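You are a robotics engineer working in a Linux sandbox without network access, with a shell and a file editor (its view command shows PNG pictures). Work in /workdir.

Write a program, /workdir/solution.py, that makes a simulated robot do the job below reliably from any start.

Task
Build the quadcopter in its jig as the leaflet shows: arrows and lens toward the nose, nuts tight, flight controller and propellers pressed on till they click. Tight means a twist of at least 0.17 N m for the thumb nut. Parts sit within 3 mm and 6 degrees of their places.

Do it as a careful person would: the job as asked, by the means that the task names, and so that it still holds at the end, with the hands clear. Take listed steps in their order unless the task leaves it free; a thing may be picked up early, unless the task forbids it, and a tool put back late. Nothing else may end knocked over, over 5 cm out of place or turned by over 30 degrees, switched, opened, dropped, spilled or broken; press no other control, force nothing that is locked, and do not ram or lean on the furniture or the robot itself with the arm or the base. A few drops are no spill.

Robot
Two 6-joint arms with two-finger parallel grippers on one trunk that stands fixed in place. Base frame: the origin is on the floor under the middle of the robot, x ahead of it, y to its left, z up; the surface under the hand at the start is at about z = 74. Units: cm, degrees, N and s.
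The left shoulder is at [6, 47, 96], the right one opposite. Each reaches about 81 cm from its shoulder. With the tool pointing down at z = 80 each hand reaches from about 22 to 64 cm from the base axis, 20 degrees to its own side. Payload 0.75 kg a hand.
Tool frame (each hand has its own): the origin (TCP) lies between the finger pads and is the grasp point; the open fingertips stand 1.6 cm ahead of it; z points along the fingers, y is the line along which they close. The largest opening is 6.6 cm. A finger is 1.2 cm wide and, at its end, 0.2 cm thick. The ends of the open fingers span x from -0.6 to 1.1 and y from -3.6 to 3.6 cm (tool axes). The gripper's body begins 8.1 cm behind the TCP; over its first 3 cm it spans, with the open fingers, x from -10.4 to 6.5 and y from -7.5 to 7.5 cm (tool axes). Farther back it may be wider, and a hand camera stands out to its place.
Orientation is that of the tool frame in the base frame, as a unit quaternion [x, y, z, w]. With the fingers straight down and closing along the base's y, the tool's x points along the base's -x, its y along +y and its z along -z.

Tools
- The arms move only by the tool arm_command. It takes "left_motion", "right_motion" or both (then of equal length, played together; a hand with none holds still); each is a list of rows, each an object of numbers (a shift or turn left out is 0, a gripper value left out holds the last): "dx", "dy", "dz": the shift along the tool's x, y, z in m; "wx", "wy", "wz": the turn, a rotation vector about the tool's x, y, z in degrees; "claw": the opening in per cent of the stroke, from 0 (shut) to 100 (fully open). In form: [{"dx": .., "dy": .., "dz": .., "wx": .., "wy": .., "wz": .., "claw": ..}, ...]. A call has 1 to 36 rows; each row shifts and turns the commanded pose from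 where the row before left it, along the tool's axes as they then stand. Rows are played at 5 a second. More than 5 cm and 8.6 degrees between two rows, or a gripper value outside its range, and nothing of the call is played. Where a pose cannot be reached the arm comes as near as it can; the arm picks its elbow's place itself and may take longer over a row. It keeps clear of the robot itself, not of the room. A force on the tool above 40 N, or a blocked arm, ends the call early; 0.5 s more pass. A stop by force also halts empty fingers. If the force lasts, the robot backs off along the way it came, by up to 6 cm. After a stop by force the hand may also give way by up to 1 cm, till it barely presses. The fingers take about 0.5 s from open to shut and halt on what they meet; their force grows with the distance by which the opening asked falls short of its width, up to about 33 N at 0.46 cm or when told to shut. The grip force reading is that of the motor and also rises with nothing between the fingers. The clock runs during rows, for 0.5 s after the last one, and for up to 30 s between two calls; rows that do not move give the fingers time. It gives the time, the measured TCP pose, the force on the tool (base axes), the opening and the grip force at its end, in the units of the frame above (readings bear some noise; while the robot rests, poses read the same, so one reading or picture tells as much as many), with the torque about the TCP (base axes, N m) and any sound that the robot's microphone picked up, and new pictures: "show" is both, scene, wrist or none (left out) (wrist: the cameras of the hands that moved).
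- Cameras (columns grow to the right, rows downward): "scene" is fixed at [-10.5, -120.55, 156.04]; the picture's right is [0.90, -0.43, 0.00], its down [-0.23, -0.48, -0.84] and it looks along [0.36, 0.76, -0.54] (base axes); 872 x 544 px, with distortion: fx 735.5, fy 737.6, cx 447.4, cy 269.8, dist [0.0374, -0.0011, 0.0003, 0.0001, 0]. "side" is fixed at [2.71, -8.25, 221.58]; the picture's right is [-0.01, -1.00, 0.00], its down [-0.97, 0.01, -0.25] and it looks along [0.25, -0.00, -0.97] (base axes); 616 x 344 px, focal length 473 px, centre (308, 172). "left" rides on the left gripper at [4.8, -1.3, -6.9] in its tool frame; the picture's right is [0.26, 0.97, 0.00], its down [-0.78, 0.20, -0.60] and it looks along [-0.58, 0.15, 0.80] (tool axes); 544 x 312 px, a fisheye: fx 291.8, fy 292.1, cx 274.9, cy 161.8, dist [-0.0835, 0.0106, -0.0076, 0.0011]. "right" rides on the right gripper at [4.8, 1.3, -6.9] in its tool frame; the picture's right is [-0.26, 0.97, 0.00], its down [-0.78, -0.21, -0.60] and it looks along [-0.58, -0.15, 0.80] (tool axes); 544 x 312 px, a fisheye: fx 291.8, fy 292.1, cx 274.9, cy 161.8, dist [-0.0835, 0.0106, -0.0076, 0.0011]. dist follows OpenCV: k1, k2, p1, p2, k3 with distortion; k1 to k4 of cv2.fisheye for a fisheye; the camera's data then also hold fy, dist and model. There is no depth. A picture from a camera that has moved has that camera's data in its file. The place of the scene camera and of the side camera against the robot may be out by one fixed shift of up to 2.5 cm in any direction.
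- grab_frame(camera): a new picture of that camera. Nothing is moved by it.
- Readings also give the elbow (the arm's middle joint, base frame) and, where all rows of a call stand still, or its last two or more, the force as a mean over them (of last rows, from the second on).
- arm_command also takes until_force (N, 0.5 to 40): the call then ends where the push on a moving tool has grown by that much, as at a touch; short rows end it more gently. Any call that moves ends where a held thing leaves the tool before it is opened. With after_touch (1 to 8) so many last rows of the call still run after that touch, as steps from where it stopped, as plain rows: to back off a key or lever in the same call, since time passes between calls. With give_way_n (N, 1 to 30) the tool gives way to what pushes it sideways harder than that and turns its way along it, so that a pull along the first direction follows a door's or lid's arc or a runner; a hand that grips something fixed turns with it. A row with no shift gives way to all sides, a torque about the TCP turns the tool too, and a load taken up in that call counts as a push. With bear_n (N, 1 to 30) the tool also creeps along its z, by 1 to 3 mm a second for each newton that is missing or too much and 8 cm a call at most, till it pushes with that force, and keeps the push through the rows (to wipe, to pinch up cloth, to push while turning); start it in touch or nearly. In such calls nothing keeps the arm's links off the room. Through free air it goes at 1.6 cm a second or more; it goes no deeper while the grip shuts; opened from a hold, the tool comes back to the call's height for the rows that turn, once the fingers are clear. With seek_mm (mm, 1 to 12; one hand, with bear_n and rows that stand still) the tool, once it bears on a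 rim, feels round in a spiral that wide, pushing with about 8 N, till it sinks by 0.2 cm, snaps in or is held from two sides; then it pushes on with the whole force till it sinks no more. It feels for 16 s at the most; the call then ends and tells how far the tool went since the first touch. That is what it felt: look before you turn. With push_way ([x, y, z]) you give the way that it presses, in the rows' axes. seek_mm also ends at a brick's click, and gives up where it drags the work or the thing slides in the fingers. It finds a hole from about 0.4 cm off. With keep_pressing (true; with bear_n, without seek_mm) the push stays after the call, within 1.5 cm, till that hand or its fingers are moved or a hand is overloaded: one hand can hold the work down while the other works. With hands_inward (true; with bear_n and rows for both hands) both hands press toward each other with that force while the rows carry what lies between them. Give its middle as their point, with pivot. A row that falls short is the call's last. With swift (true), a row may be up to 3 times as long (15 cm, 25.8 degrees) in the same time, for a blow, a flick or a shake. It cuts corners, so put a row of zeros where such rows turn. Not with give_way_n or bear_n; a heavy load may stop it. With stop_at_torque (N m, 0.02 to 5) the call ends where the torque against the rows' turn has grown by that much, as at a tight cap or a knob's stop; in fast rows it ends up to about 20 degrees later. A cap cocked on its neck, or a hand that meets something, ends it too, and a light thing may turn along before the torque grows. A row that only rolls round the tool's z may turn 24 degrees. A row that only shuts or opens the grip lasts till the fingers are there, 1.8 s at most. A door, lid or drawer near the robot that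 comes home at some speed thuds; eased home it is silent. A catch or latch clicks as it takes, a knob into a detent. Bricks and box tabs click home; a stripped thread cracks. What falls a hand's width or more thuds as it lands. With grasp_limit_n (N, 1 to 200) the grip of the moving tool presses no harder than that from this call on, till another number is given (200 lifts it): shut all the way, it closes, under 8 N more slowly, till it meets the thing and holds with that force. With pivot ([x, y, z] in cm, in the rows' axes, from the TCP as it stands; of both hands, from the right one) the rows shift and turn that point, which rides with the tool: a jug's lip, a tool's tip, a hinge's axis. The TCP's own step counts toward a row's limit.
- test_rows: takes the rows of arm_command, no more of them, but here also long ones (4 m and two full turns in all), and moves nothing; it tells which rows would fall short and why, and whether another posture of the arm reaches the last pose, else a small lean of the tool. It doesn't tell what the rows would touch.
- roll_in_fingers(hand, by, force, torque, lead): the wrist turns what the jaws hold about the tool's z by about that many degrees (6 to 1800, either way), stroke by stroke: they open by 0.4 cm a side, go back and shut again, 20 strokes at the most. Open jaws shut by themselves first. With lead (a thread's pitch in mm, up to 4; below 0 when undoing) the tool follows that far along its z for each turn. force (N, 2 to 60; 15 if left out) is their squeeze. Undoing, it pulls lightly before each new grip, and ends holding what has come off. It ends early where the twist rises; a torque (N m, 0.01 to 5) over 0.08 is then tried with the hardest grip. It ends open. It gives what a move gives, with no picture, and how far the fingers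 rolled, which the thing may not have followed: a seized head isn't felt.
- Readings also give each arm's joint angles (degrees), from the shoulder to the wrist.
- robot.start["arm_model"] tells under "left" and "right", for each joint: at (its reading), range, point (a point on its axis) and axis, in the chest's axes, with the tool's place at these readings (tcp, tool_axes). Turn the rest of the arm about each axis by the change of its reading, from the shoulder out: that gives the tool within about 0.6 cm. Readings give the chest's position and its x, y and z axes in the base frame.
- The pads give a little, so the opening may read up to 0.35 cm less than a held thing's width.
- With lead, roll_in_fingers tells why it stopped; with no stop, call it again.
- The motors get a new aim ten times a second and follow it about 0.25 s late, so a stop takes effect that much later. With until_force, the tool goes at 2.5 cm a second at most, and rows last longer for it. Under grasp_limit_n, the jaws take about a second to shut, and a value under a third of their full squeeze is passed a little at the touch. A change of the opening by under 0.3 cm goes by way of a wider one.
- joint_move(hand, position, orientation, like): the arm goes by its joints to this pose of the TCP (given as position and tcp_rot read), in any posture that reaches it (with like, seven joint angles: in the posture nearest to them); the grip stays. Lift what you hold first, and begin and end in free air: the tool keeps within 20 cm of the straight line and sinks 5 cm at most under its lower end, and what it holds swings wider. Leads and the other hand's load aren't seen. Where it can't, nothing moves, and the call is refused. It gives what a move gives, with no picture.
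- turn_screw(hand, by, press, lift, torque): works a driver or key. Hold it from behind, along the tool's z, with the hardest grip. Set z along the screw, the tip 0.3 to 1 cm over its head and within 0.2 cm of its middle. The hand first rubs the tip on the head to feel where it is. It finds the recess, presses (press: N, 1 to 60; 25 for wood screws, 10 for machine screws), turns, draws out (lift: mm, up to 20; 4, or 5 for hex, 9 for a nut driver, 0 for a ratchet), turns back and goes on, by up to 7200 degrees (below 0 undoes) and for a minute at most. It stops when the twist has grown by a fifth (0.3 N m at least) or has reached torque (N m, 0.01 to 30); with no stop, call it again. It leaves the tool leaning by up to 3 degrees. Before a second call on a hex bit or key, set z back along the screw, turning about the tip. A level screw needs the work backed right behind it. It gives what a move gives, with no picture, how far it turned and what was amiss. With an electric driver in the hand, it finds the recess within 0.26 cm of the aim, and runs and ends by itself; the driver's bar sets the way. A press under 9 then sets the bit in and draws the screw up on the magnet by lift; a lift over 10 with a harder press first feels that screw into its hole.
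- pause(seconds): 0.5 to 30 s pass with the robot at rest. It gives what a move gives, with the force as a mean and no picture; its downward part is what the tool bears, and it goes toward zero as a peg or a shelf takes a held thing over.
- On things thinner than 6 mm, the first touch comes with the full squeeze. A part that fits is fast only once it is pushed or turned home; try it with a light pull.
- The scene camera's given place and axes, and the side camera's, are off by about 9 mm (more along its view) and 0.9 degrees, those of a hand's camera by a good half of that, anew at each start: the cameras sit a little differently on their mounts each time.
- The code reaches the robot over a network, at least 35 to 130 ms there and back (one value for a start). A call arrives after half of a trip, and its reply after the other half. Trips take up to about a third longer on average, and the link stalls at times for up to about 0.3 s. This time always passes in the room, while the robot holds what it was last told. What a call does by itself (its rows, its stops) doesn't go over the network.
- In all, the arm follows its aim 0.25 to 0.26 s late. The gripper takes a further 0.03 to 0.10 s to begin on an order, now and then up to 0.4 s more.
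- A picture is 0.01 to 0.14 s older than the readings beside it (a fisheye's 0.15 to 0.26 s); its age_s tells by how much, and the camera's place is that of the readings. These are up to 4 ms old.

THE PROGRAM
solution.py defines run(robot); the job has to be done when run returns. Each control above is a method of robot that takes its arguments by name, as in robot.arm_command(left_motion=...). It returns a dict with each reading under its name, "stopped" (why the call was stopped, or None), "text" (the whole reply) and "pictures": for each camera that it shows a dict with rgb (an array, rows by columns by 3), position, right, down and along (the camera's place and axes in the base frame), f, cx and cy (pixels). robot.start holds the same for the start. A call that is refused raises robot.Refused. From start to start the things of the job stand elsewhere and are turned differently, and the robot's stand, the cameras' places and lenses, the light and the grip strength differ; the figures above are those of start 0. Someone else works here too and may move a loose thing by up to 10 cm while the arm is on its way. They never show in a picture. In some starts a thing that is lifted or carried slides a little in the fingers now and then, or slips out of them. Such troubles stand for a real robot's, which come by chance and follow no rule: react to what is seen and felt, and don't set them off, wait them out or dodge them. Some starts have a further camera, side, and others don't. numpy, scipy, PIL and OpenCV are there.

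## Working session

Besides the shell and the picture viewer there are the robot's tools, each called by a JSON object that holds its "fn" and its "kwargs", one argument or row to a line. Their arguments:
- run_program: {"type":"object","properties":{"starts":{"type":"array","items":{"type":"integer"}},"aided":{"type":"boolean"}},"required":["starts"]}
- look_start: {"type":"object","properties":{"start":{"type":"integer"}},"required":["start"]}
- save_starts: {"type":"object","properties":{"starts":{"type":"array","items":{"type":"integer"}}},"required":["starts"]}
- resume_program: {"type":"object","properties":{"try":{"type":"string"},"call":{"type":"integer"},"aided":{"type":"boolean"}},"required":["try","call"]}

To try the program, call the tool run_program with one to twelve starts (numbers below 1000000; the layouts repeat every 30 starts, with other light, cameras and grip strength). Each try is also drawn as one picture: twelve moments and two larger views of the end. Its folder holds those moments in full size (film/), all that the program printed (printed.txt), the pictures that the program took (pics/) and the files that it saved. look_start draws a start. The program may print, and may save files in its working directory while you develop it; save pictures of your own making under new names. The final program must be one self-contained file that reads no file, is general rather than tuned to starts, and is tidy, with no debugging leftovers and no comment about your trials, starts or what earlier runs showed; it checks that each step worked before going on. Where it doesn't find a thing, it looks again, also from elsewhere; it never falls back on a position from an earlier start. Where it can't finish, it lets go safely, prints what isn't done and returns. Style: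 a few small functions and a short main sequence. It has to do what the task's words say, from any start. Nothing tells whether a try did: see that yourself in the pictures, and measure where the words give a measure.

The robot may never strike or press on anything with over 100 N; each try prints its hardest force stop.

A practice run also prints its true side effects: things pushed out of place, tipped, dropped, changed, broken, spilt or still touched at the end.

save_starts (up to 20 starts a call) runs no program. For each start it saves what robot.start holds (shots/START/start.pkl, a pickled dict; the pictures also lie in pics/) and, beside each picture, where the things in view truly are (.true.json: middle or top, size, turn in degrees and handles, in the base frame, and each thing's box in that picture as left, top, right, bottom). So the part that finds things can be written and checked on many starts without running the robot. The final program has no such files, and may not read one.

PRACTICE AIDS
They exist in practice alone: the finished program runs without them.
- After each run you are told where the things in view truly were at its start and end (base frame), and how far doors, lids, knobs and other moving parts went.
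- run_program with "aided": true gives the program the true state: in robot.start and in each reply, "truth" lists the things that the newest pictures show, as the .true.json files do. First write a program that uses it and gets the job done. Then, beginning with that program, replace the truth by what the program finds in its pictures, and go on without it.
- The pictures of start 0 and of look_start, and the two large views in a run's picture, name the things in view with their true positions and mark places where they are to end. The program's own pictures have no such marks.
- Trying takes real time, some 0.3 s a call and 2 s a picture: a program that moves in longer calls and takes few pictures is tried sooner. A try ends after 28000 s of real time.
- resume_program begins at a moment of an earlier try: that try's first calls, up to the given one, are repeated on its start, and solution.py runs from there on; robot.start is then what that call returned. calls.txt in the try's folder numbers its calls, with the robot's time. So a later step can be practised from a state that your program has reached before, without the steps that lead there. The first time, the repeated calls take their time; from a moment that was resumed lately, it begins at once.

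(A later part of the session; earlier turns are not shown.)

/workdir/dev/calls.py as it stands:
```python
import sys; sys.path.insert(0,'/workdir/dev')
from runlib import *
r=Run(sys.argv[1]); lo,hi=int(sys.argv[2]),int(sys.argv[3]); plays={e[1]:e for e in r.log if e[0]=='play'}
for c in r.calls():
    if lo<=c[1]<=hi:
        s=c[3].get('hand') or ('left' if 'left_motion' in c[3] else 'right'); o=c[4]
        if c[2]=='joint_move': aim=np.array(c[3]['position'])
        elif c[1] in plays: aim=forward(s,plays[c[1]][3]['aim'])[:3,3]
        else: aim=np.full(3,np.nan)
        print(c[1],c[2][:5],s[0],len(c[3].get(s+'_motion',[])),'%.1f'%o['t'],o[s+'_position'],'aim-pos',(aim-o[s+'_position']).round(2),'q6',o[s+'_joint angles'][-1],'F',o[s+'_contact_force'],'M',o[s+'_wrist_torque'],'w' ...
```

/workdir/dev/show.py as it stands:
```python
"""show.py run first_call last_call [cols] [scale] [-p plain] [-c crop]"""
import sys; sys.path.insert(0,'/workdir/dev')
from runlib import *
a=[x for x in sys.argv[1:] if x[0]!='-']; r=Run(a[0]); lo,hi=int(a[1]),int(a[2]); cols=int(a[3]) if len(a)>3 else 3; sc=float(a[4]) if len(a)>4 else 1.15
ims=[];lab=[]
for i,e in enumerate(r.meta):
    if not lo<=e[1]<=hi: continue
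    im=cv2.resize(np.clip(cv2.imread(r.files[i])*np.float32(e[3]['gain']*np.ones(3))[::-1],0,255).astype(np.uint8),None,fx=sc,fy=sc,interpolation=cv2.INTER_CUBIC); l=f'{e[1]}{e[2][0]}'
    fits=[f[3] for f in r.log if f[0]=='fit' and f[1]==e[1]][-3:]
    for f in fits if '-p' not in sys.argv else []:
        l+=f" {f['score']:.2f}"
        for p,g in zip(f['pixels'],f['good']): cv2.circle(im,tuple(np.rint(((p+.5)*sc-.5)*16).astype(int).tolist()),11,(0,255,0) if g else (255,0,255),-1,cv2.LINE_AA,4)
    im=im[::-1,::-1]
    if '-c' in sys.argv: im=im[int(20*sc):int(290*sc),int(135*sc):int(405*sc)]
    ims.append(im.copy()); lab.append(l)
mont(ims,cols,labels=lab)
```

```bash
cd /workdir; cat dev/x_log.py dev/x_job.py dev/ins.py /tmp/tw.py; ls runs | tail -14; python3 dev/ins.py 029 | tail -60
```

```text
import pickle, time, base64, zlib, traceback
np.set_printoptions(suppress=True, linewidth=200, precision=3)
LOG, POINTS, STATE = [], [], None
import builtins, resource
NOTES, TRACE = [], open('trace.txt', 'w', buffering=1)
def print(*a, **k):
    builtins.print(*a, file=TRACE)
    if str(a[0]).startswith(('Trying', 'Not done', 'A pop')): NOTES.append(f'[{LOG and LOG[-1][1]}] ' + ' '.join(map(str, a))[:110].replace('Trying again: ', ''))
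def summary(robot, bench):
    builtins.print('; '.join(NOTES[:18]), f'| filled {len(bench.filled)} cpu {time.process_time():.0f} rss {resource.getrusage(0).ru_maxrss // 1000}')
class Logged:
    def __init__(s, robot):
        s.r = robot; s.start = robot.start; s.Refused = robot.Refused; s.n = 0; s.t = robot.start['t']
    def __getattr__(s, name):
        def call(**k):
            o = getattr(s.r, name)(**k); s.n += 1; s.t = o.get('t', s.t)
            LOG.append(('call', s.n, name, {a: len(b) * [0] if 'motion' in a else b for a, b in k.items()}, {a: b for a, b in o.items() if a not in ('pictures', 'text')}))
            if o.get('stopped') and 'touch' not in o['stopped']: print('  STOPPED', s.n, name, o['stopped'][:150])
            return o
        return call
_look = Hand.look
def look(self, *a, **k):
    v = _look(self, *a, **k); v.n = self.robot.n; v.side = self.side
    LOG.append(('view', self.robot.n, self.side, dict(T=v.T, raw=v.raw, opening=self.opening, camera=self.camera, gain=v.gain, pic={a: b for a, b in self.reply['pictures'][self.side].items() if a != 'rgb'})))
    return v
Hand.look = look
_play = Hand.play
def play(self, aims, *a, **k):
    r0, a0 = self.raw, self.aim
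    o = _play(self, aims, *a, **k)
    LOG.append(('play', self.robot.n, self.side, dict(raw0=r0, aim0=a0, aim=self.aim, raw=self.raw, heading=self.heading.copy(), q=self.q)))
    return o
Hand.play = play
_fit = Fit.__init__
def _name(m): return next((k for k, v in MODELS.items() if v is m), None)
def fit_init(self, view, *a, **k):
    _fit(self, view, *a, **k)
    if hasattr(view, 'n') and hasattr(self, 'last'):
        LOG.append(('fit', view.n, view.side, dict(names=[_name(m) for m, T in self.bodies], T=self.T, score=self.score, count=self.count, pixels=self.last.pixels.astype(np.float16), good=self.agreement > .4, body=self.T @ self.bodies[0][1])))
Fit.__init__ = fit_init
def state_of(bench):
    things = list(bench.things)
    if bench.jig and bench.jig not in things: things.append(bench.jig)
    def enc(x):
        if isinstance(x, Thing):
            if x not in things: things.append(x)
            return ('@thing', things.index(x))
        if isinstance(x, Hand): return ('@hand', bench.hands.index(x))
        if isinstance(x, Model): return ('@model', _name(x))
        if isinstance(x, Seat): return ('@seat', SEATS.index(x))
        if isinstance(x, list): return [enc(y) for y in x]
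        if isinstance(x, tuple): return tuple(enc(y) for y in x)
        if isinstance(x, dict): return {enc(k): enc(y) for k, y in x.items()}
        return x
    d = lambda o, skip: {k: enc(v) for k, v in vars(o).items() if k not in skip}
    s = dict(bench=d(bench, ('hands', 'robot', 'views', 'troubles')), hands=[d(h, ('robot', 'reply')) for h in bench.hands])
    s['bench']['bare'] = ('@bits', np.packbits(bench.bare))
    s['things'] = [d(t, ()) for t in things]; s['n'] = getattr(bench.hands[0].robot, 'n', 0)
    return pickle.loads(pickle.dumps(s))
def restore(bench, s):
    things = [Thing(t['name'], t['T']) for t in s['things']]
    def dec(x):
        if isinstance(x, tuple) and len(x) == 2 and isinstance(x[0], str) and x[0][:1] == '@':
            if x[0] == '@bits': return np.unpackbits(x[1])[:CELLS[0] * CELLS[1]].reshape(CELLS) > 0
            if x[0] == '@seat': return SEATS[x[1]]
            return things[x[1]] if x[0] == '@thing' else bench.hands[x[1]] if x[0] == '@hand' else MODELS[x[1]]
        if isinstance(x, list): return [dec(y) for y in x]
        if isinstance(x, tuple): return tuple(dec(y) for y in x)
        if isinstance(x, dict): return {dec(k): dec(y) for k, y in x.items()}
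        return x
    if isinstance(s['bench']['filled'], list): s['bench']['filled'] = {('@seat', k): ('@thing', min((j for j, t in enumerate(s['things']) if t['mounted'] and t['name'] == SEATS[k].name), key=lambda j: norm((s['things'][j]['T'] - s['things'][s['bench']['jig'][1]]['T'] @ SEATS[k].T)[:3, 3]))) for k in s['bench']['filled']}; [h.pop('sounds', 0) for h in s['hands']]
    for o, d in [(bench, s['bench']), *zip(bench.hands, s['hands']), *zip(things, s['things'])]:
        for k, v in d.items(): setattr(o, k, dec(v))
    bench.hands[0].robot.n = s['n']
def checkpoint(bench, label):
    s = state_of(bench); POINTS.append((label, s)); print(f"[{s['n']}] t={bench.hands[0].robot.t:.0f} {label}")
    if 'MISHAP' in label: save()
def save(**more):
    pickle.dump(dict(log=LOG, points=POINTS, **more), open('log.pkl', 'wb'))
def begin(robot):
    robot = Logged(robot)
    if STATE:
        pic = dict(rgb=np.zeros((9, 9, 3), np.uint8), f=1, fy=1, cx=1, cy=1, dist=[0] * 4, right=(1, 0, 0), down=(0, 1, 0), along=(0, 0, 1), position=(0, 0, 0))
        robot.start = dict(robot.start, pictures=dict(left=pic, right=pic))
    bench = Bench(robot)
    if STATE: restore(bench, pickle.loads(zlib.decompress(base64.b64decode(STATE))))
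    return robot, bench

def run(robot):
    robot, bench = begin(robot)
    try:
        build(bench)
        withdraw(bench)
        print('Not done:', len([seat.name for seat in SEATS if seat not in bench.filled or seat in doubted_seats(bench)]))
    except Exception:
        traceback.print_exc(file=__import__('sys').stdout)
    finally:
        save()
        summary(robot, bench)
import sys,glob,re,collections
out=collections.defaultdict(list)
for d in sorted(glob.glob('/workdir/runs/'+sys.argv[1]+'*')):
    name=None; last=''
    for l in open(d+'/trace.txt'):
        if l.startswith('  mount'): m=re.match(r'  mount (.*?) \[.*?\] \S+ (\S+) (\d+)',l); name=m.group(1).split()[-1]; cur=dict(s=d.split('start')[1],tilt=m.group(3),deep=[],n=0,depth=None,lat=[]); out[name].append(cur)
        if not name: continue
        if l.startswith('    lower'): last=[float(x) for x in re.search(r'\[(.*?)\]',l).group(1).split()]
        if 'deeper' in l: cur['deep'].append(float(l.split()[-1])); cur['lat'].append((last[0]**2+last[1]**2)**.5)
        if 'attempt' in l: cur['n']+=1; cur['depth']=float(l.split()[-1])
for k,v in out.items():
    if len(sys.argv)>2 and k not in sys.argv[2:]: continue
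    print(k+':',' '.join(f"{c['s']}t{c['tilt']}:{c['deep'][0]:.2f}/{c['lat'][0]:.0f}"+(f"x{c['n']}" if c['n']>1 else '')+(f">{c['depth']:.2f}" if k in('nut','propeller','controller') and c['depth'] is not None else '') for c in v if c['deep']).replace('0.','.'))
import re,glob,sys,numpy as np
for d in sorted(glob.glob('/workdir/runs/'+sys.argv[1]+'*')):
    out=[];cur=None
    for l in open(d+'/trace.txt'):
        if l.startswith('   strokes'): cur=[l.split()[2],[]]; out.append(cur)
        m=re.match(r'    stroke z (\S+) \[(.*)\] (\S+)',l)
        if m: cur[1].append([float(x) for x in m.group(2).split()])
    s=''
    for t,st in out:
        a=np.concatenate(st) if st else np.zeros(1); med=np.median(a); k=[i for i,x in enumerate(st) if max(x)-med>.12]
        s+=f" t{t}:{len(st)}s/{len(k)} m{med:.2f}+{','.join('%.2f'%x for x in np.sort(a)[::-1][:3]-med)}"
    print(d[-2:],s.replace('0.','.'))
027_start0
028_start55
029_start60
029_start66
029_start67
029_start68
029_start70
029_start71
029_start72
029_start74
029_start75
029_start76
029_start77
029_start78
arm: 60t19:.06/1 60t19:.10/3 60t0:.14/1 60t0:.03/1 66t0:.15/2 66t0:.07/1 66t13:-.07/1 66t19:-.05/1 67t0:-.02/1 67t0:.03/2x2 67t7:-.02/1 67t0:-.06/1 68t0:-.03/1 68t0:-.06/2 68t7:.01/2 68t7:-.15/2 71t13:.10/2x2 71t29:-.02/2 71t0:.04/1x2 71t13:-.08/1 72t0:.04/2 72t19:.05/2x2 72t24:-.06/2 72t7:.20/3 74t0:.08/2 74t19:.13/2 74t0:-.04/2 74t7:-.05/2x3 75t0:-.04/1 75t0:-.02/1x2 75t0:-.03/1x2 75t0:.02/1x7 76t0:.13/1 76t19:-.05/1x2 76t24:.00/2 76t7:.13/2x48 76t7:.08/2 77t0:.08/1x7 77t0:-.10/1 77t13:.06/1 77t7:.08/2 78t7:.10/1 78t7:.12/1 78t13:.05/1x2 78t24:-.01/1
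board: 60t0:-.01/1 66t19:.00/1x3 67t13:-.03/2 68t0:.03/1 71t7:.02/1x8 72t13:-.08/3 74t0:-.02/1 75t7:.00/2x10 76t24:-.19/2 77t19:.02/1x48 77t19:.03/2 78t7:.04/0x2
controller: 60t0:.09/1>.37 66t19:.05/3x10>.35 67t43:-.21/2x48>-.25 67t24:-.01/1>.34 68t0:.08/1>.34 71t0:.04/0x3>.39 72t13:.07/2x8>.36 74t0:.09/1>.34 75t39:-.00/1>.35 76t19:.00/2x3>.37 77t0:.09/2>.38 78t7:.06/1x8>.34
camera: 60t0:.11/2 66t7:-.03/1 67t24:.07/1 68t34:-.06/2 71t0:.02/1 72t7:.02/1 74t0:.10/1 75t0:.05/2x2 76t7:.04/2 77t0:-.01/1x2 78t0:-.01/1
spacer: 60t0:.06/1 60t0:.10/2x5 60t0:.07/3x3 60t7:.06/1x3 66t7:.07/1 66t19:-.09/1 66t19:-.03/3 66t24:-.22/1 67t19:.01/2x2 67t29:-.09/2 67t34:.00/2 67t39:.00/2 68t19:-.04/3x3 68t24:-.08/3x2 68t34:.02/2 68t39:.02/3x8 71t0:-.00/2x2 71t7:-.00/1 71t7:.03/1x2 71t19:.77/4x8 72t7:.03/2 72t7:-.06/1 72t19:-.04/3 72t24:-.03/2x2 74t0:.09/1 74t0:.10/2x5 74t0:.09/2x8 74t19:.03/2x8 75t13:.04/2 75t39:-.02/2 75t39:-.03/2 75t0:.06/1 76t7:.06/1x3 76t19:.02/2x8 76t19:.05/2x21 76t29:-.02/2 77t0:.08/1x2 77t19:.02/1x3 77t29:-.01/1x5 77t34:-.03/2 78t0:.09/1 78t7:.05/0 78t7:.07/1 78t13:.03/1
plate: 60t0:.02/1x3 66t13:-.04/2 67t29:-.09/1 68t24:.03/2x2 71t7:-.01/2 72t13:-.03/2x2 74t0:.03/2 75t0:-.02/1 76t13:-.03/1x5 77t29:.01/1 78t7:.01/1
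nut: 60t0:-.13/2>.23 60t0:.03/2>.20 60t13:-.00/2>.22 60t13:.18/1x13>.23 66t7:-.08/1>.24 66t13:-.06/2x6>.23 66t13:-.04/1>.24 66t24:.01/1>.20 67t19:-.12/1>.27 67t29:-.01/1>.21 67t29:-.10/2>.25 67t39:-.06/1x2>.22 68t13:-.03/3x3>.24 68t24:.01/1x2>.29 68t29:-.02/2>.25 68t39:-.06/1>.22 71t0:-.03/2x3>.24 71t7:.01/1>.21 71t7:.02/1>.22 71t13:-.01/2x2>.23 72t7:.03/1x8>.25 72t13:-.08/2x2>.23 72t13:-.02/2>.23 72t24:-.45/2>.32 74t0:.02/1x3>.21 74t0:.04/2x2>.22 74t0:.03/1>.21 74t0:.04/1x2>.24 75t0:.04/1x10>.23 75t24:-.05/1>.22 75t39:-.04/2>.24 75t0:.04/1>.21 76t0:-.02/1>.23 76t7:-.08/2>.24 76t13:-.02/1>.26 76t24:.06/2>.23 77t19:.08/1>.23 77t24:-.38/2>.14 77t13:.57/1>.55 77t0:.42/2x2>.46 77t0:.55/2>.41 77t7:.49/2x5>.41 77t0:.55/1x2>.45 77t0:.51/2x2>.42 77t0:.50/1x2>.47 77t0:.44/1>.51 78t0:.04/1>.22 78t7:-.01/1x2>.26 78t13:.08/2>.24 78t13:-.06/2>.28
propeller: 60t0:.05/2>.98 60t0:.13/1>.97 60t29:.01/2>.88 60t0:.13/1>.95 66t0:.01/1>.97 66t0:.01/1>.98 66t7:.01/3>.99 66t13:.02/2>.98 67t0:.08/1>.96 67t0:.12/1>.97 67t24:.04/1>.90 67t0:-.01/2>.92 68t0:.13/1>.99 68t0:.11/2>.95 68t0:-.06/0>.99 68t24:.11/3x2>.93 71t0:.02/1>.97 71t0:.05/2>.95 71t7:.05/1>1.02 71t19:.00/2x2>.85 72t0:.06/2>.95 72t0:.06/1x2>.95 72t7:-.01/2>.97 72t13:.06/3>.98 74t0:.14/2x5>.93 74t0:.08/1x3>.98 74t0:.07/2x2>.96 74t34:.18/2>.88 75t0:.11/2>.97 75t7:.07/1>.94 75t46:.05/2>1.00 75t13:.12/3x2>.91 76t0:-.05/3>.94 76t0:.02/1>.97 76t24:.07/1>.90 76t13:.02/2>.89 78t0:-.02/1>.93 78t7:-.03/2>1.00 78t19:.00/2x2>.98 78t24:.15/1>.95
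```

```bash
cd /workdir; for s in 60 66 67 68 70 71 72 74 75 76 77 78; do echo "== $s"; grep -h "Trying again\|Not done\|built" runs/029_start$s/trace.txt | sort | uniq -c; done; cat src/c_vision.py
```

```text
== 60
      1 Not done: 0
== 66
      1 Not done: 0
      1 Trying again: a nut does not come tight
      2 Trying again: a pose is out of reach
== 67
      1 Not done: 0
      1 Trying again: a pose is out of reach
      1 Trying again: a power board slipped out
      1 Trying again: a silver arm slipped out
      1 Trying again: the flight controller does not go on
      1 Trying again: the silver arm needs another grip
== 68
      1 Not done: 0
== 70
      1 Not done: 20
     12 Trying again: the jig was not found
== 71
      1 Not done: 0
== 72
      1 Not done: 0
      1 Trying again: a nut does not come tight
      1 Trying again: a power board is not between the fingers
      2 Trying again: stopped (left hand): the held thing left the tool; the commanded pose is now the measured one
== 74
      1 Not done: 0
      1 Trying again: a nut is not where it was
      1 Trying again: something is in the way of the fingers
== 75
      1 Not done: 0
== 76
      1 Not done: 0
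      1 Trying again: the silver arm does not go on
== 77
      1 Not done: 7
      3 Trying again: a nut does not come tight
      9 Trying again: a nut has come off its post
      1 Trying again: the power board does not go on
== 78
      1 Not done: 0
      1 Trying again: a power board slipped out
      1 Trying again: a silver arm slipped out
      1 Trying again: stopped (right hand): the held thing left the tool; the commanded pose is now the measured one
      2 Trying again: the silver arm needs another grip

# ---------------------------------------------------------------- fitting models to pictures

class View:
    """A hand camera's picture; T is the best knowledge of the camera's pose."""

    def __init__(self, picture, gain=1.0):
        self.picture, self.gain = picture['rgb'], white_balance(picture['rgb'], gain)
        self.mask = np.zeros(self.picture.shape[:2], np.uint8)
        self.focal = np.array([picture['f'], picture['fy']])
        self.centre = np.array([picture['cx'], picture['cy']])
        self.dist = np.r_[picture['dist'][::-1], 1.0]
        axes = np.array([picture['right'], picture['down'], picture['along']]).T
        self.T = pose(picture['position'], Rotation.from_matrix(axes).as_matrix())

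    @property
    def rgb(self):
        return self.picture * np.float32(self.gain)

    def project(self, points):
        """Pixels of points given in the camera's frame."""
        off_axis = np.hypot(points[..., 0], points[..., 1]) + 1e-9
        angle = np.minimum(np.arctan2(off_axis, points[..., 2]), 1.35)
        scale = angle * np.polyval(self.dist, angle ** 2) / off_axis
        return points[..., :2] * scale[..., None] * self.focal + self.centre

    def pixels(self, points):
        return self.project(move(inv(self.T), points))

    def inside(self, pixels, margin=4):
        height, width = self.mask.shape
        u, v = pixels[..., 0], pixels[..., 1]
        in_lens = norm((pixels - self.centre) / self.focal, axis=-1) < 0.93
        return in_lens & (u > margin) & (u < width - 1 - margin) & (v > margin) & (v < height - 1 - margin)

    def hide(self, model, T, margin=2):
        """Masks what a model, given in the camera's frame, covers."""
        mask = np.zeros_like(self.mask)
        for solid in model.solids:
            corners = move(T, solid.points[solid.faces])
            rings = np.concatenate([np.linspace(corners[:, k - 1], corners[:, k], 6, axis=1) for k in range(3)], 1)
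            for ring in np.rint(self.project(rings)).astype(np.int32, order='C'):
                cv2.fillPoly(mask, [ring], 1)
        self.mask = cv2.dilate(mask, cv2.getStructuringElement(cv2.MORPH_ELLIPSE, (2 * margin + 1,) * 2))

    def sees(self, pixels):
        u, v = (np.clip(np.rint(pixels[..., k]), 0, self.mask.shape[1 - k] - 1).astype(int) for k in (0, 1))
        return self.inside(pixels) & (self.mask[v, u] == 0)

    def colours(self, pixels):
        pixels = pixels.astype(np.float32)
        seen = cv2.remap(np.float32(self.picture), pixels[..., 0], pixels[..., 1], cv2.INTER_LINEAR, borderMode=cv2.BORDER_REPLICATE)
        return seen * np.float32(self.gain)


def white_balance(rgb, default):
    """The gains that give the green table its standard colour."""
    pixels = rgb[::3, ::3].reshape(-1, 3).astype(float)
    red, green, blue = (pixels * default).T
    table = pixels[(green > 1.12 * red) & (green > 0.98 * blue) & (green > 70) & (pixels.max(1) < 250)]
    if len(table) < 500:
        return default
    low, high = np.percentile(table[:, 1], (40, 90))
    return COLOURS['table'][:3] / np.median(table[(table[:, 1] >= low) & (table[:, 1] <= high)], axis=0)


def cast(eye, rays, bodies):
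    """What rays from the eye meet first: distance, body, solid and the colour to expect."""
    with np.errstate(divide='ignore'):
        depth = np.where(rays[:, 2] < 0, (TABLE - eye[2]) / rays[:, 2], 1e6) + 3.0
    owner = np.full((len(rays), 2), -1)
    colour = np.tile(np.array(COLOURS['table'], np.float32), (len(rays), 1))
    for b, (model, T) in enumerate(bodies):
        origin, ways = move(inv(T), eye), rays @ T[:3, :3]
        offsets = model.centres - origin
        along = ways @ offsets.T
        near = (offsets ** 2).sum(1) - np.maximum(along, 0) ** 2 < model.radii ** 2
        for s in np.flatnonzero(near.any(0)):
            solid, ids = model.solids[s], np.flatnonzero(near[:, s])
            slope = ways[ids] @ solid.planes[:, :3].T + 1e-12
            t = -(solid.planes[:, :3] @ origin + solid.planes[:, 3]) / slope
            entries = np.where(slope < 0, t, -1e9)
            entry = entries.max(1)
            hit = (entry < np.where(slope > 0, t, 1e9).min(1)) & (entry > 0) & (entry < depth[ids])
            upward = solid.planes[entries[hit].argmax(1), :3] @ T[2, :3]
            ids = ids[hit]
            depth[ids], owner[ids] = entry[hit], (b, s)
            colour[ids] = solid.colour
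            colour[ids, :3] *= 0.65 + 0.35 * np.maximum(upward, 0)[:, None]
    return depth, owner, colour


class Outline:
    """Points on the visible edges of some bodies, with the colours expected on both sides."""

    def __init__(self, view, bodies, others=(), spacing=3.0):
        eye = view.T[:3, 3]
        found = [self.sample(view, model, T, b, spacing) for b, (model, T) in enumerate(bodies)]
        points, tangents, owner, edge, share = (np.concatenate(a) for a in zip(*found))
        distance = norm(points - eye, axis=1)
        aside = unit(np.cross(tangents, points - eye)) * (1.8 * distance / view.focal[0])[:, None]
        rays = unit(np.concatenate([points + aside, points - aside]) - eye)
        depth, met, colour = (a.reshape(2, len(points), *a.shape[1:]) for a in cast(eye, rays, [*bodies, *others]))
        own = (met == owner).all(2)
        keep = own.any(0) & (own | (depth > distance * 0.985 - 0.05)).all(0)
        keep &= norm(tone(colour[0, :, :3]) - tone(colour[1, :, :3]), axis=1) > 0.09
        pixels = view.pixels(points)
        along = unit(view.pixels(points + 0.01 * tangents) - pixels)
        normals = along[:, ::-1] * (1, -1)
        normals *= np.sign(((view.pixels(points + aside) - pixels) * normals).sum(1))[:, None]
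        self.view, self.points, self.pixels, self.normals = view, points[keep], pixels[keep], normals[keep]
        self.sides, self.owner, self.edge, self.share = colour[:, keep], owner[keep], edge[keep], share[keep]
        self.crease = own.all(0)[keep]
        self.leverage = self.normals @ np.linalg.cholesky(inv(self.normals.T @ self.normals + np.eye(2)))

    @staticmethod
    def sample(view, model, T, body, spacing):
        eye = move(inv(T), view.T[:3, 3])
        facing = np.einsum('efk,ek->ef', model.normals, eye - model.ends[:, 0]) > 0
        edges = np.flatnonzero((facing[:, 0] != facing[:, 1]) | (facing.all(1) & model.sharp))
        ends = move(T, model.ends[edges])
        rays = unit(ends - view.T[:3, 3])
        lengths = np.r_[0, np.cumsum(norm(rays[:, 0] - rays[:, 1], axis=1) * view.focal[0])]
        where = np.interp(np.arange(spacing / 2, lengths[-1], spacing), lengths, np.arange(len(lengths)))
        index, share = where.astype(int), where % 1
        way = ends[index, 1] - ends[index, 0]
        points = ends[index, 0] + share[:, None] * way
        keep = view.sees(view.pixels(points))
        edges = edges[index[keep]]
        owner = np.c_[np.full(len(edges), body), model.owner[edges]]
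        return points[keep], unit(way[keep]), owner, edges, share[keep]

    def profiles(self, reach):
        """How well the picture shows the expected edge at each half pixel across it, and its slope."""
        offsets = np.arange(-reach - 2.5, reach + 2.6, 0.5)
        line = self.pixels[:, None] + offsets[:, None] * self.normals[:, None]
        along = self.normals[:, None, ::-1] * (1, -1)
        seen = sum(self.view.colours(line + k * along) for k in (-1, 0, 1)) / 3
        slope = norm(seen[:, 7:-3] - seen[:, 3:-7], axis=2)
        sharp = np.minimum(1.3 * slope / (norm(seen[:, 10:] - seen[:, :-10], axis=2) + 6), 1)
        shade = tone(seen)
        first, second = shade[:, 9:-1], shade[:, 1:-9]
        expected = [under_light(colour[:, None], side) for colour, side in zip(self.sides, (seen[:, 9:-1], seen[:, 1:-9]))]
        step = np.where(self.crease[:, None, None], np.float32([0.2, 0, 0]) * np.sign(
            self.sides[0, :, :1] - self.sides[1, :, :1])[:, None], expected[0] - expected[1])
        change = np.maximum(((first - second) * unit(step)).sum(2), 0)
        agree = change / (norm(first - second, axis=2) + 0.01)
        strength = np.tanh(change / (0.3 * norm(step, axis=2) + 0.05))
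        like = np.exp(-(((first - expected[0]) ** 2).sum(2) + ((second - expected[1]) ** 2).sum(2)) / 0.2)
        score = sharp * agree ** 2 * strength * (0.2 + 0.8 * like) * self.view.sees(line[:, 5:-5])
        return offsets[5:-5], score, slope

    def matches(self, reach):
        """For each point the offset to its edge in the picture, and how good that edge is."""
        offsets, score, slope = self.profiles(reach)
        peak = (slope[:, 1:-1] >= slope[:, :-2]) & (slope[:, 1:-1] > slope[:, 2:])
        rank = score[:, 1:-1] * peak * np.exp(-0.7 * (offsets[1:-1] / reach) ** 2)
        n, best = np.arange(len(rank)), rank.argmax(1) + 1
        before, at, after = slope[n, best - 1], slope[n, best], slope[n, best + 1]
        shift = np.clip(0.25 * (before - after) / np.minimum(before - 2 * at + after, -1e-6), -0.25, 0.25)
        return offsets[best] + shift, score[n, best] * peak[n, best - 1]

    def jacobian(self, frame):
        """Pixels across each edge for each cm and degree that the bodies move in this frame."""
        local = move(inv(frame), self.points)
        steps = np.eye(6) * 0.01
        moved = np.array([self.view.pixels(move(frame @ from_vector(step), local)) for step in steps])
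        return np.einsum('jnk,nk->nj', moved - self.pixels, self.normals) / 0.01


def tone(rgb):
    """Colours as brightness and two tints; brightness counts little, as it changes with the light."""
    return np.log(rgb + 25) @ np.array([[0.17, 0.707, -0.408], [0.17, -0.707, -0.408], [0.17, 0, 0.816]], np.float32)


def under_light(colour, seen):
    """The tone nearest to a seen colour that a colour (with its shine) may take in shade or glare."""
    colour, shine = colour[..., :3], colour[..., 3]
    glare = np.clip(seen.min(-1) - 1.05 * colour.min(-1), 0, 500 * shine)
    expected = tone(np.minimum(colour + glare[..., None], 255))
    expected[..., 0] += np.clip(tone(seen)[..., 0] - expected[..., 0], -0.16 - shine / 2, 0.04 + shine / 3)
    return expected


class Fit:
    """Fits bodies that move together with a frame; spread is the doubt about that frame's pose.

    The score is the share of their edges that the picture bears out, with all directions counting alike.
    """

    def __init__(self, view, bodies, frame, spread, others=(), reach=10, spacing=3.0):
        self.view, self.others, self.spacing = view, others, spacing
        self.bodies = [(model, inv(frame) @ T) for model, T in bodies]
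        self.start = self.T = frame
        spread = np.asarray(spread, float)
        self.prior = np.diag(spread ** -2.0) if spread.ndim == 1 else inv(spread)
        self.information, self.score, self.count = np.zeros((6, 6)), 0.0, 0
        if reach > 4:
            self.search(reach)
        for reach in (4, 2.5, 2):
            self.refine(reach)

    def outline(self):
        return Outline(self.view, [(model, self.T @ T) for model, T in self.bodies], self.others, self.spacing)

    def search(self, reach):
        """Tries many poses at once and narrows down on the best."""
        outline = self.outline()
        if len(outline.points) < 8:
            return
        pick = slice(None, None, len(outline.points) // 300 + 1)
        score, J = outline.profiles(reach)[1][pick].astype(np.float32), outline.jacobian(self.T)[pick]
        doubt, weight = inv(self.prior + J.T @ J / len(J) / reach ** 2), (outline.leverage[pick] ** 2).sum(1)
        random, best, n = np.random.default_rng(0), np.zeros((1, 6)), np.arange(len(J))
        for scale, blur in ((1.0, 4.0), (0.4, 3.0), (0.2, 2.0), (0.1, 1.0)):
            smooth = cv2.GaussianBlur(score, (0, 1), blur) * blur ** 0.5
            smooth[:, [0, -1]] = 0
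            tries = best[random.integers(len(best), size=1500)]
            tries = np.r_[best, tries + scale * random.multivariate_normal(np.zeros(6), doubt, 1500)]
            index = np.clip(np.rint(2 * (tries @ J.T + reach)), 0, 4 * reach).astype(int)
            merit = np.average(smooth[n, index], 1, weight) - 0.004 * np.einsum('ti,ij,tj->t', tries, self.prior, tries)
            best = tries[np.argsort(-merit)[:12]]
        self.T = self.T @ from_vector(best[0])

    def refine(self, reach):
        outline = self.outline()
        self.count = len(outline.points)
        if self.count < 8:
            self.score = 0.0
            return
        (offset, quality), J = outline.matches(reach), outline.jacobian(self.T)
        drift, step = to_vector(inv(self.start) @ self.T), np.zeros(6)
        for width in np.array([0.6, 0.45, 0.3, 0.3, 0.3]) * reach:
            weight = quality / (1 + ((offset - J @ step) / width) ** 2) ** 2
            self.information = (J.T * weight) @ J * EDGE_WEIGHT
            step = np.linalg.solve(self.information + self.prior,
                                   (J.T * weight) @ offset * EDGE_WEIGHT - self.prior @ drift)
        self.T = self.T @ from_vector(step)
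        self.agreement = (quality > 0.2) * np.exp(-0.5 * (offset - J @ step) ** 2)
        self.score = float(abs(np.linalg.det((outline.leverage.T * self.agreement) @ outline.leverage)) ** 0.5)
        self.last, self.plain = outline, self.agreement.mean()  #D

    @property
    def doubt(self):
        return inv(self.information + self.prior)
```

```bash
cd /workdir; grep -n "mount nut\|mount power\|MISHAP" runs/029_start77/trace.txt | head -30; awk '/mount nut/{c++} c==2' runs/029_start77/trace.txt | head -70
```

```text
171:  mount power board [ 33.2 -11.6] 5.2 left 19 [0.  0.  2.6 0.  0.  0. ]
424:[627] t=720 MISHAP the power board does not go on
431:  mount power board [62.2 26. ] 3.2 left 19 [0.  0.  2.6 0.  0.  0. ]
659:  mount nut [ 44.6 -18.9] 3.2 right 19 [-2.6 -2.6  5.7  0.   0.  30. ]
714:  mount nut [ 43.5 -33.4] 4.3 right 24 [  2.6  -2.6   5.7   0.    0.  -30. ]
738:[1129] t=1321 MISHAP a nut has come off its post
741:  mount nut [44.2 -2.8] 2.4 left 13 [2.6 2.6 5.7 0.  0.  0. ]
776:[1225] t=1451 MISHAP a nut has come off its post
817:[1420] t=1700 MISHAP a nut does not come tight
820:  mount nut [48.9  9.3] 0.8 left 0 [2.6 2.6 5.7 0.  0.  0. ]
854:[1496] t=1794 MISHAP a nut has come off its post
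858:  mount nut [48.9  9.4] 1.3 left 0 [2.6 2.6 5.7 0.  0.  0. ]
887:[1661] t=2015 MISHAP a nut has come off its post
928:[1856] t=2269 MISHAP a nut does not come tight
931:  mount nut [48.9  9.4] 1.4 left 7 [ 2.6  2.6  5.7  0.   0.  15. ]
965:[1917] t=2347 MISHAP a nut has come off its post
968:  mount nut [48.8  9.4] 0.7 left 0 [2.6 2.6 5.7 0.  0.  0. ]
996:[1972] t=2422 MISHAP a nut has come off its post
1000:  mount nut [48.9  9.4] 0.8 left 0 [2.6 2.6 5.7 0.  0.  0. ]
1030:[2140] t=2648 MISHAP a nut has come off its post
1033:  mount nut [48.8  9.3] 0.1 left 0 [2.6 2.6 5.7 0.  0.  0. ]
1061:[2192] t=2714 MISHAP a nut has come off its post
1064:  mount nut [48.9  9.4] 1.4 left 0 [2.6 2.6 5.7 0.  0.  0. ]
1093:[2248] t=2784 MISHAP a nut has come off its post
1134:[2443] t=3037 MISHAP a nut does not come tight
  mount nut [ 43.5 -33.4] 4.3 right 24 [  2.6  -2.6   5.7   0.    0.  -30. ]
    see nut 0.74 [ 0.05  0.01  0.05  0.08  0.05 -0.  ]
    see nut 0.65 [-0.03 -0.1   0.08 -0.34  0.26 -0.01]
    miss [-0.7 -0.2  0.3]
    see nut 0.68 [-0.07 -0.11  0.06 -0.5   0.44 -0.04]
    opening 2.04 held [-0.04 -0.11  0.03 -0.62  0.48  0.02]
    load [0.15, 0.75] 124 [-0.07  0.02 -0.   -0.01 -0.65  0.04]
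[1105] t=1287 picked nut
    load [0.74, 0.75] 129 [ 0.  0.  0.  0. -0. -0.]
    jig 0.69 673 [-0.05 -0.02  0.05  0.04  0.08 -0.17]
    lower 0.35 [ 0.8 -0.2  0.4] [1.0, 1.4, 2.3]
    load [0.72, 0.77] 129 [ 0.  0.  0.  0. -0. -0.]
    jig 0.66 660 [-0.04 -0.02  0.05  0.08  0.04 -0.12]
    lower 0.35 [ 1.1 -0.5  0.5] [1.3, 1.0, 1.2]
    load [0.73, 0.78] 129 [ 0.  0.  0.  0. -0. -0.]
    jig 0.65 673 [-0.04 -0.05  0.05  0.03  0.05 -0.09]
    lower -0.35 [0.5 1.8 7.6] [8.3, 9.0, -1.7]
   mouth lies deeper by -0.38
    lower -0.37 [ 2.1 -0.6  2.3] [1.8, 2.6, 5.2]
    lower -0.54 [ 2.5 -0.1  4. ] [0.8, 0.1, 4.9]
   attempt 0 offset [-0.6  0.3] depth 0.14
   strokes left 13 120
    see nut 0.0 [ 0. -0.  0.  0.  0.  0.]
Trying again: a nut has come off its post
[1129] t=1321 MISHAP a nut has come off its post
   found [('nut', 0.39, [44.2, -2.8, 75.2], 1)] missing []
[1152] t=1352 ready 13
```

```bash
cd /workdir; awk '/mount power/{c++} c==1' runs/029_start77/trace.txt | head -60 | cut -c1-150; echo ......;  awk '/mount power/{c++} c==2' runs/029_start77/trace.txt | head -42 | cut -c1-150
```

```text
  mount power board [ 33.2 -11.6] 5.2 left 19 [0.  0.  2.6 0.  0.  0. ]
    see power board 0.64 [-0.02  0.04  0.07  0.27  0.65 -0.08]
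    see power board 0.62 [-0.    0.02  0.01  0.02  0.06 -0.17]
    miss [ 0.4 -1.5  5.5]
    miss [ 0.4 -1.4  5. ]
    miss [ 0.8 -1.3  4.5]
    miss [-0.5  1.2  3.8]
    see power board 0.35 [ 0.13 -0.29  0.1  -0.24  0.12 -0.04]
    opening 3.7 held [ 0.13 -0.37 -0.29  0.3   0.32  0.23]
    load [0.19, 0.55, 0.56] 716 [-0.2   0.06  0.18  0.43  0.04  0.61]
[380] t=510 picked power board
    load [0.49, 0.52, 0.52] 722 [ 0. -0.  0.  0.  0. -0.]
    jig 0.85 303 [-0.03  0.07  0.01 -0.08  0.14  0.02]
    lower 0.35 [0.7 0.8 0.3] [1.4, -1.0, 1.9]
    load [0.48, 0.51, 0.52] 720 [ 0. -0.  0.  0.  0. -0.]
    jig 0.86 333 [-0.01  0.07  0.02 -0.1   0.14  0.09]
    lower 0.35 [0.8 0.8 0.2] [1.0, 0.2, 1.3]
    load [0.47, 0.51, 0.52] 719 [ 0. -0.  0.  0.  0. -0.]
    jig 0.86 328 [ 0.02  0.08  0.04 -0.08  0.09  0.14]
    lower -0.35 [ 0.8 -0.4  3.5] [-2.4, 2.1, 5.1]
   mouth lies deeper by 0.02
    lower -0.37 [0.1 0.3 0.3] [0.4, -1.1, 1.8]
    lower -0.70 [ 0.4 -0.2 -0.1] [0.2, -0.8, 1.8]
    lower -1.50 [ 0.3 -0.2  0.3] [0.2, -1.0, 2.5]
    lower -2.50 [-0.  -0.4 -0.2] [0.5, -0.2, 2.4]
    lower -3.50 [ 0.3 -0.2  2.2] [-1.0, 1.1, 6.3]
    lower -4.10 [ 0.5 -0.5  8.1] [-2.3, 2.5, 13.1]
   attempt 0 offset [-0.5 -0.5] depth 3.29
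    lower -0.37 [0.3 0.2 0.3] [1.0, -0.6, 2.3]
    lower -0.70 [ 0.6 -0.  -0.1] [1.0, -0.4, 2.1]
    lower -1.50 [-0.   0.   0.5] [1.6, -0.5, 2.4]
    lower -2.50 [ 0.  -0.2 -0. ] [0.8, -1.1, 2.3]
    lower -3.50 [ 0.2 -0.6  2.1] [0.0, 0.7, 5.4]
    lower -4.10 [ 0.5 -0.7  7.9] [-1.6, 2.8, 12.7]
   attempt 1 offset [-0.7 -0.3] depth 3.31
    lower -0.37 [1.4 0.2 3.3] [0.4, 1.0, 6.0]
   attempt 2 offset [-0.4 -1. ] depth 0.04
    lower -0.37 [ 0.2 -0.2  0.2] [0.7, -0.1, 2.6]
    lower -0.70 [-0.3  0.3 -0.8] [0.0, 0.6, 1.7]
    lower -1.50 [-0.  -0.5 -0.2] [-0.2, -1.8, 2.5]
    lower -2.50 [0.3 0.2 0.2] [1.6, 0.2, 1.8]
    lower -3.50 [ 0.4 -0.6  2.1] [0.2, 1.6, 3.9]
    lower -4.10 [ 0.6 -0.8  7.8] [-3.7, 2.9, 11.6]
   attempt 3 offset [-0.1 -0.1] depth 3.32
    lower -0.37 [0.6 0.9 0. ] [1.3, -0.5, 2.6]
    lower -0.70 [ 0.3  0.8 -0. ] [0.1, -0.3, 2.2]
    lower -1.50 [0.3 0.3 0.1] [1.7, -0.4, 1.9]
    lower -2.50 [0.6 0.  0. ] [1.0, -1.0, 2.5]
    lower -3.50 [ 0.3 -0.2  2.4] [-0.1, 0.8, 4.1]
    lower -4.10 [ 0.7 -0.4  8.2] [-1.9, 3.0, 12.2]
   attempt 4 offset [-1.1 -0.6] depth 3.28
    lower -0.37 [ 1.7 -0.3  3.2] [2.3, -0.4, 5.4]
   attempt 5 offset [ 0.1 -0.9] depth 0.05
    lower -0.37 [0.7 0.1 0.2] [0.7, -1.4, 2.4]
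    lower -0.70 [ 0.2 -0.1 -0.2] [0.9, -0.6, 2.7]
    lower -1.50 [ 0.2 -0.2  0. ] [0.3, -0.2, 0.9]
    lower -2.50 [ 0.1 -0.2  0.6] [1.3, -1.2, 2.3]
    lower -3.50 [ 0.8 -1.1  2.4] [0.0, 0.0, 4.2]
    lower -4.10 [ 0.9 -1.3  8.1] [-1.9, 2.6, 11.8]
   attempt 6 offset [-0.7  0.2] depth 3.29
......
  mount power board [62.2 26. ] 3.2 left 19 [0.  0.  2.6 0.  0.  0. ]
    see power board 0.73 [-0.06  0.11 -0.02 -0.48 -0.05 -0.04]
    see power board 0.68 [ 0.01  0.    0.03 -0.21  0.1  -0.05]
    miss [-0.1 -0.4 -0.1]
    see power board 0.59 [ 0.02  0.04 -0.    0.1  -0.03  0.01]
    opening 3.7 held [ 0.06  0.11  0.    0.06 -0.27  0.32]
    load [0.35, 0.58] 829 [ 0.02  0.06 -0.    0.03  0.09  0.02]
[651] t=746 picked power board
    load [0.56, 0.56] 823 [-0.  0.  0.  0.  0.  0.]
    jig 0.89 154 [-0.03  0.05  0.02 -0.16 -0.04  0.01]
    lower 0.35 [-0.3 -0.7  0.2] [-0.1, 0.0, 2.4]
    load [0.56, 0.56] 821 [-0.  0.  0.  0. -0.  0.]
    jig 0.88 154 [-0.01  0.05  0.02 -0.18 -0.05  0.02]
    lower 0.35 [-0.4 -0.6 -0.2] [0.6, -0.6, 1.1]
    load [0.58, 0.58] 819 [-0.  0.  0.  0.  0.  0.]
    jig 0.91 158 [-0.04  0.07  0.   -0.19 -0.04 -0.  ]
    lower -0.35 [ 0.7 -1.5  3.2] [1.9, -0.1, 6.2]
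   mouth lies deeper by 0.03
    lower -0.37 [-0.1 -0.1  0.1] [1.5, -0.6, 2.0]
    lower -0.70 [-0.3  0.9 -1.6] [-3.7, 4.2, 0.9]
    lower -1.50 [ 0.  -0.1 -0.6] [1.5, -0.3, 2.5]
    lower -2.50 [-0.2 -0.4  0.1] [1.1, -0.9, 2.5]
    lower -3.50 [-0.3  0.5 -1. ] [-1.9, 2.2, 1.8]
    lower -4.10 [0.6 0.  3.1] [-3.9, 3.8, 6.4]
   attempt 0 offset [0.2 0.4] depth 3.79
    jig 0.75 345 [-0.03  0.09  0.   -0.35 -0.06 -0.07]
   check power board 0.67 [-0.01  0.05  0.02  0.06 -0.91 -0.05]
[674] t=767 ready 5
  mount flight controller [36.2 23.9] 0.0 left 0 [0.  0.  3.8 0.  0.  0. ]
    see flight controller 0.93 [ 0.09 -0.09  0.04 -0.01  0.04  0.03]
    see flight controller 0.87 [ 0.02  0.03  0.   -0.04  0.25  0.06]
    miss [0.6 0.2 0.3]
    see flight controller 0.7 [-0.02 -0.03 -0.04  0.01 -0.09  0.07]
    opening 3.52 held [-0.   -0.04 -0.05  0.06 -0.16  0.12]
    load [0.19, 0.78] 377 [ 0.01  0.06 -0.03  0.25  0.31 -0.04]
[685] t=781 picked flight controller
    load [0.77, 0.81] 377 [ 0. -0.  0. -0.  0. -0.]
    jig 0.74 422 [-0.08  0.09  0.01 -0.22 -0.19 -0.08]
    carrier 0.72 216 [-0.    0.09  0.01 -0.   -0.06  0.1 ]
    lower 0.35 [-0.5 -1.1 -0.1] [-0.4, -0.2, 1.2]
    load [0.76, 0.78] 377 [ 0.  0.  0.  0. -0. -0.]
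    jig 0.65 455 [-0.07  0.09  0.01 -0.28 -0.16 -0.1 ]
```

```bash
cd /workdir; python3 dev/show.py 029_start77 362 392 3 1.0; python3 dev/calls.py 029_start77 362 380 | cut -c1-220
```

```text
362 arm_c l 2 491.7 [49.16, 4.75, 81.56] aim-pos [ 0.62 -0.66  3.06] q6 0.4 F [2.9, -2.1, -4.2] M [-0.08, -0.03, -0.04] w 2.86  
363 arm_c l 1 492.4 [49.16, 4.72, 81.65] aim-pos [ 0.62 -0.63  2.97] q6 0.4 F [2.2, -1.4, -3.0] M [-0.07, -0.02, -0.02] w 2.86  
364 arm_c l 8 495.0 [32.78, -9.09, 82.09] aim-pos [ 0.36 -0.19  0.66] q6 -16.6 F [-1.8, 1.4, 1.6] M [-0.07, -0.06, 0.08] w 6.56  
365 joint l 0 495.8 [32.75, -9.02, 81.88] aim-pos [ 0.39 -0.26  0.87] q6 -16.7 F [-2.3, 2.8, 0.9] M [0.07, 0.0, 0.05] w 6.56  
366 arm_c l 1 496.6 [32.75, -9.01, 81.86] aim-pos [ 0.39 -0.27  0.89] q6 -16.7 F [-2.1, 1.8, 2.3] M [0.06, 0.0, 0.08] w 6.56  
367 arm_c l 5 498.2 [33.68, -10.73, 78.35] aim-pos [ 0.63 -0.47  1.34] q6 -16.6 F [-7.1, 11.9, 0.9] M [-0.06, -0.08, -0.07] w 5.36  
368 arm_c l 1 499.0 [33.71, -10.78, 78.35] aim-pos [ 0.6  -0.42  1.34] q6 -16.6 F [-7.2, 12.0, 1.7] M [-0.09, -0.08, -0.05] w 5.36  
369 joint l 0 499.9 [33.75, -10.78, 77.36] aim-pos [ 0.45 -0.16  0.77] q6 -16.6 F [0.3, -0.6, 2.1] M [0.1, 0.01, 0.05] w 5.36  
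370 joint l 0 500.7 [33.83, -10.89, 76.97] aim-pos [ 0.39 -0.05  0.26] q6 -16.7 F [-3.0, 4.8, 6.7] M [0.18, -0.12, 0.07] w 5.36  
371 joint l 0 501.5 [33.73, -10.68, 76.94] aim-pos [ 0.72 -0.66  2.99] q6 -17.1 F [5.0, -9.9, -3.9] M [-0.03, -0.03, 0.04] w 5.36  
372 joint l 0 502.3 [33.84, -10.87, 76.92] aim-pos [ 0.11 -0.1   0.  ] q6 -17.1 F [-2.0, 5.2, 8.8] M [0.16, -0.16, -0.01] w 5.34  
373 joint l 0 503.2 [33.67, -10.59, 77.0] aim-pos [ 0.73 -0.58  2.89] q6 -17.0 F [7.2, -13.9, -4.0] M [0.01, -0.01, -0.07] w 5.36  
374 joint l 0 504.0 [33.89, -10.86, 76.87] aim-pos [0.29 0.09 0.06] q6 -16.7 F [0.7, -1.7, 6.7] M [0.12, -0.14, 0.02] w 5.36  
375 joint l 0 504.9 [33.59, -10.48, 76.88] aim-pos [ 0.49 -0.75  3.  ] q6 -16.9 F [6.4, -11.9, -4.5] M [-0.03, -0.02, 0.04] w 5.36  
376 joint l 0 505.7 [33.76, -10.62, 76.81] aim-pos [ 0.37 -0.07  0.11] q6 -17.3 F [-3.7, 6.7, 7.2] M [0.15, -0.1, 0.08] w 5.34  
377 arm_c l 1 506.5 [33.78, -10.63, 76.8] aim-pos [ 0.35 -0.06  0.12] q6 -17.3 F [-5.2, 8.8, 9.6] M [0.11, -0.18, 0.07] w 5.34  
378 arm_c l 2 508.2 [33.87, -10.69, 76.83] aim-pos [ 0.26 -0.    0.09] q6 -17.2 F [-5.4, 9.1, 7.2] M [-0.08, -0.25, -0.05] w 3.7  
379 arm_c l 3 509.4 [33.88, -10.62, 79.12] aim-pos [ 0.76 -0.89  3.59] q6 -16.9 F [-0.1, -0.2, -4.6] M [-0.07, -0.04, -0.04] w 3.7  
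380 arm_c l 1 510.2 [33.89, -10.63, 79.16] aim-pos [ 0.75 -0.88  3.55] q6 -16.9 F [1.4, -1.4, -4.6] M [-0.08, -0.02, -0.04] w 3.7  
```

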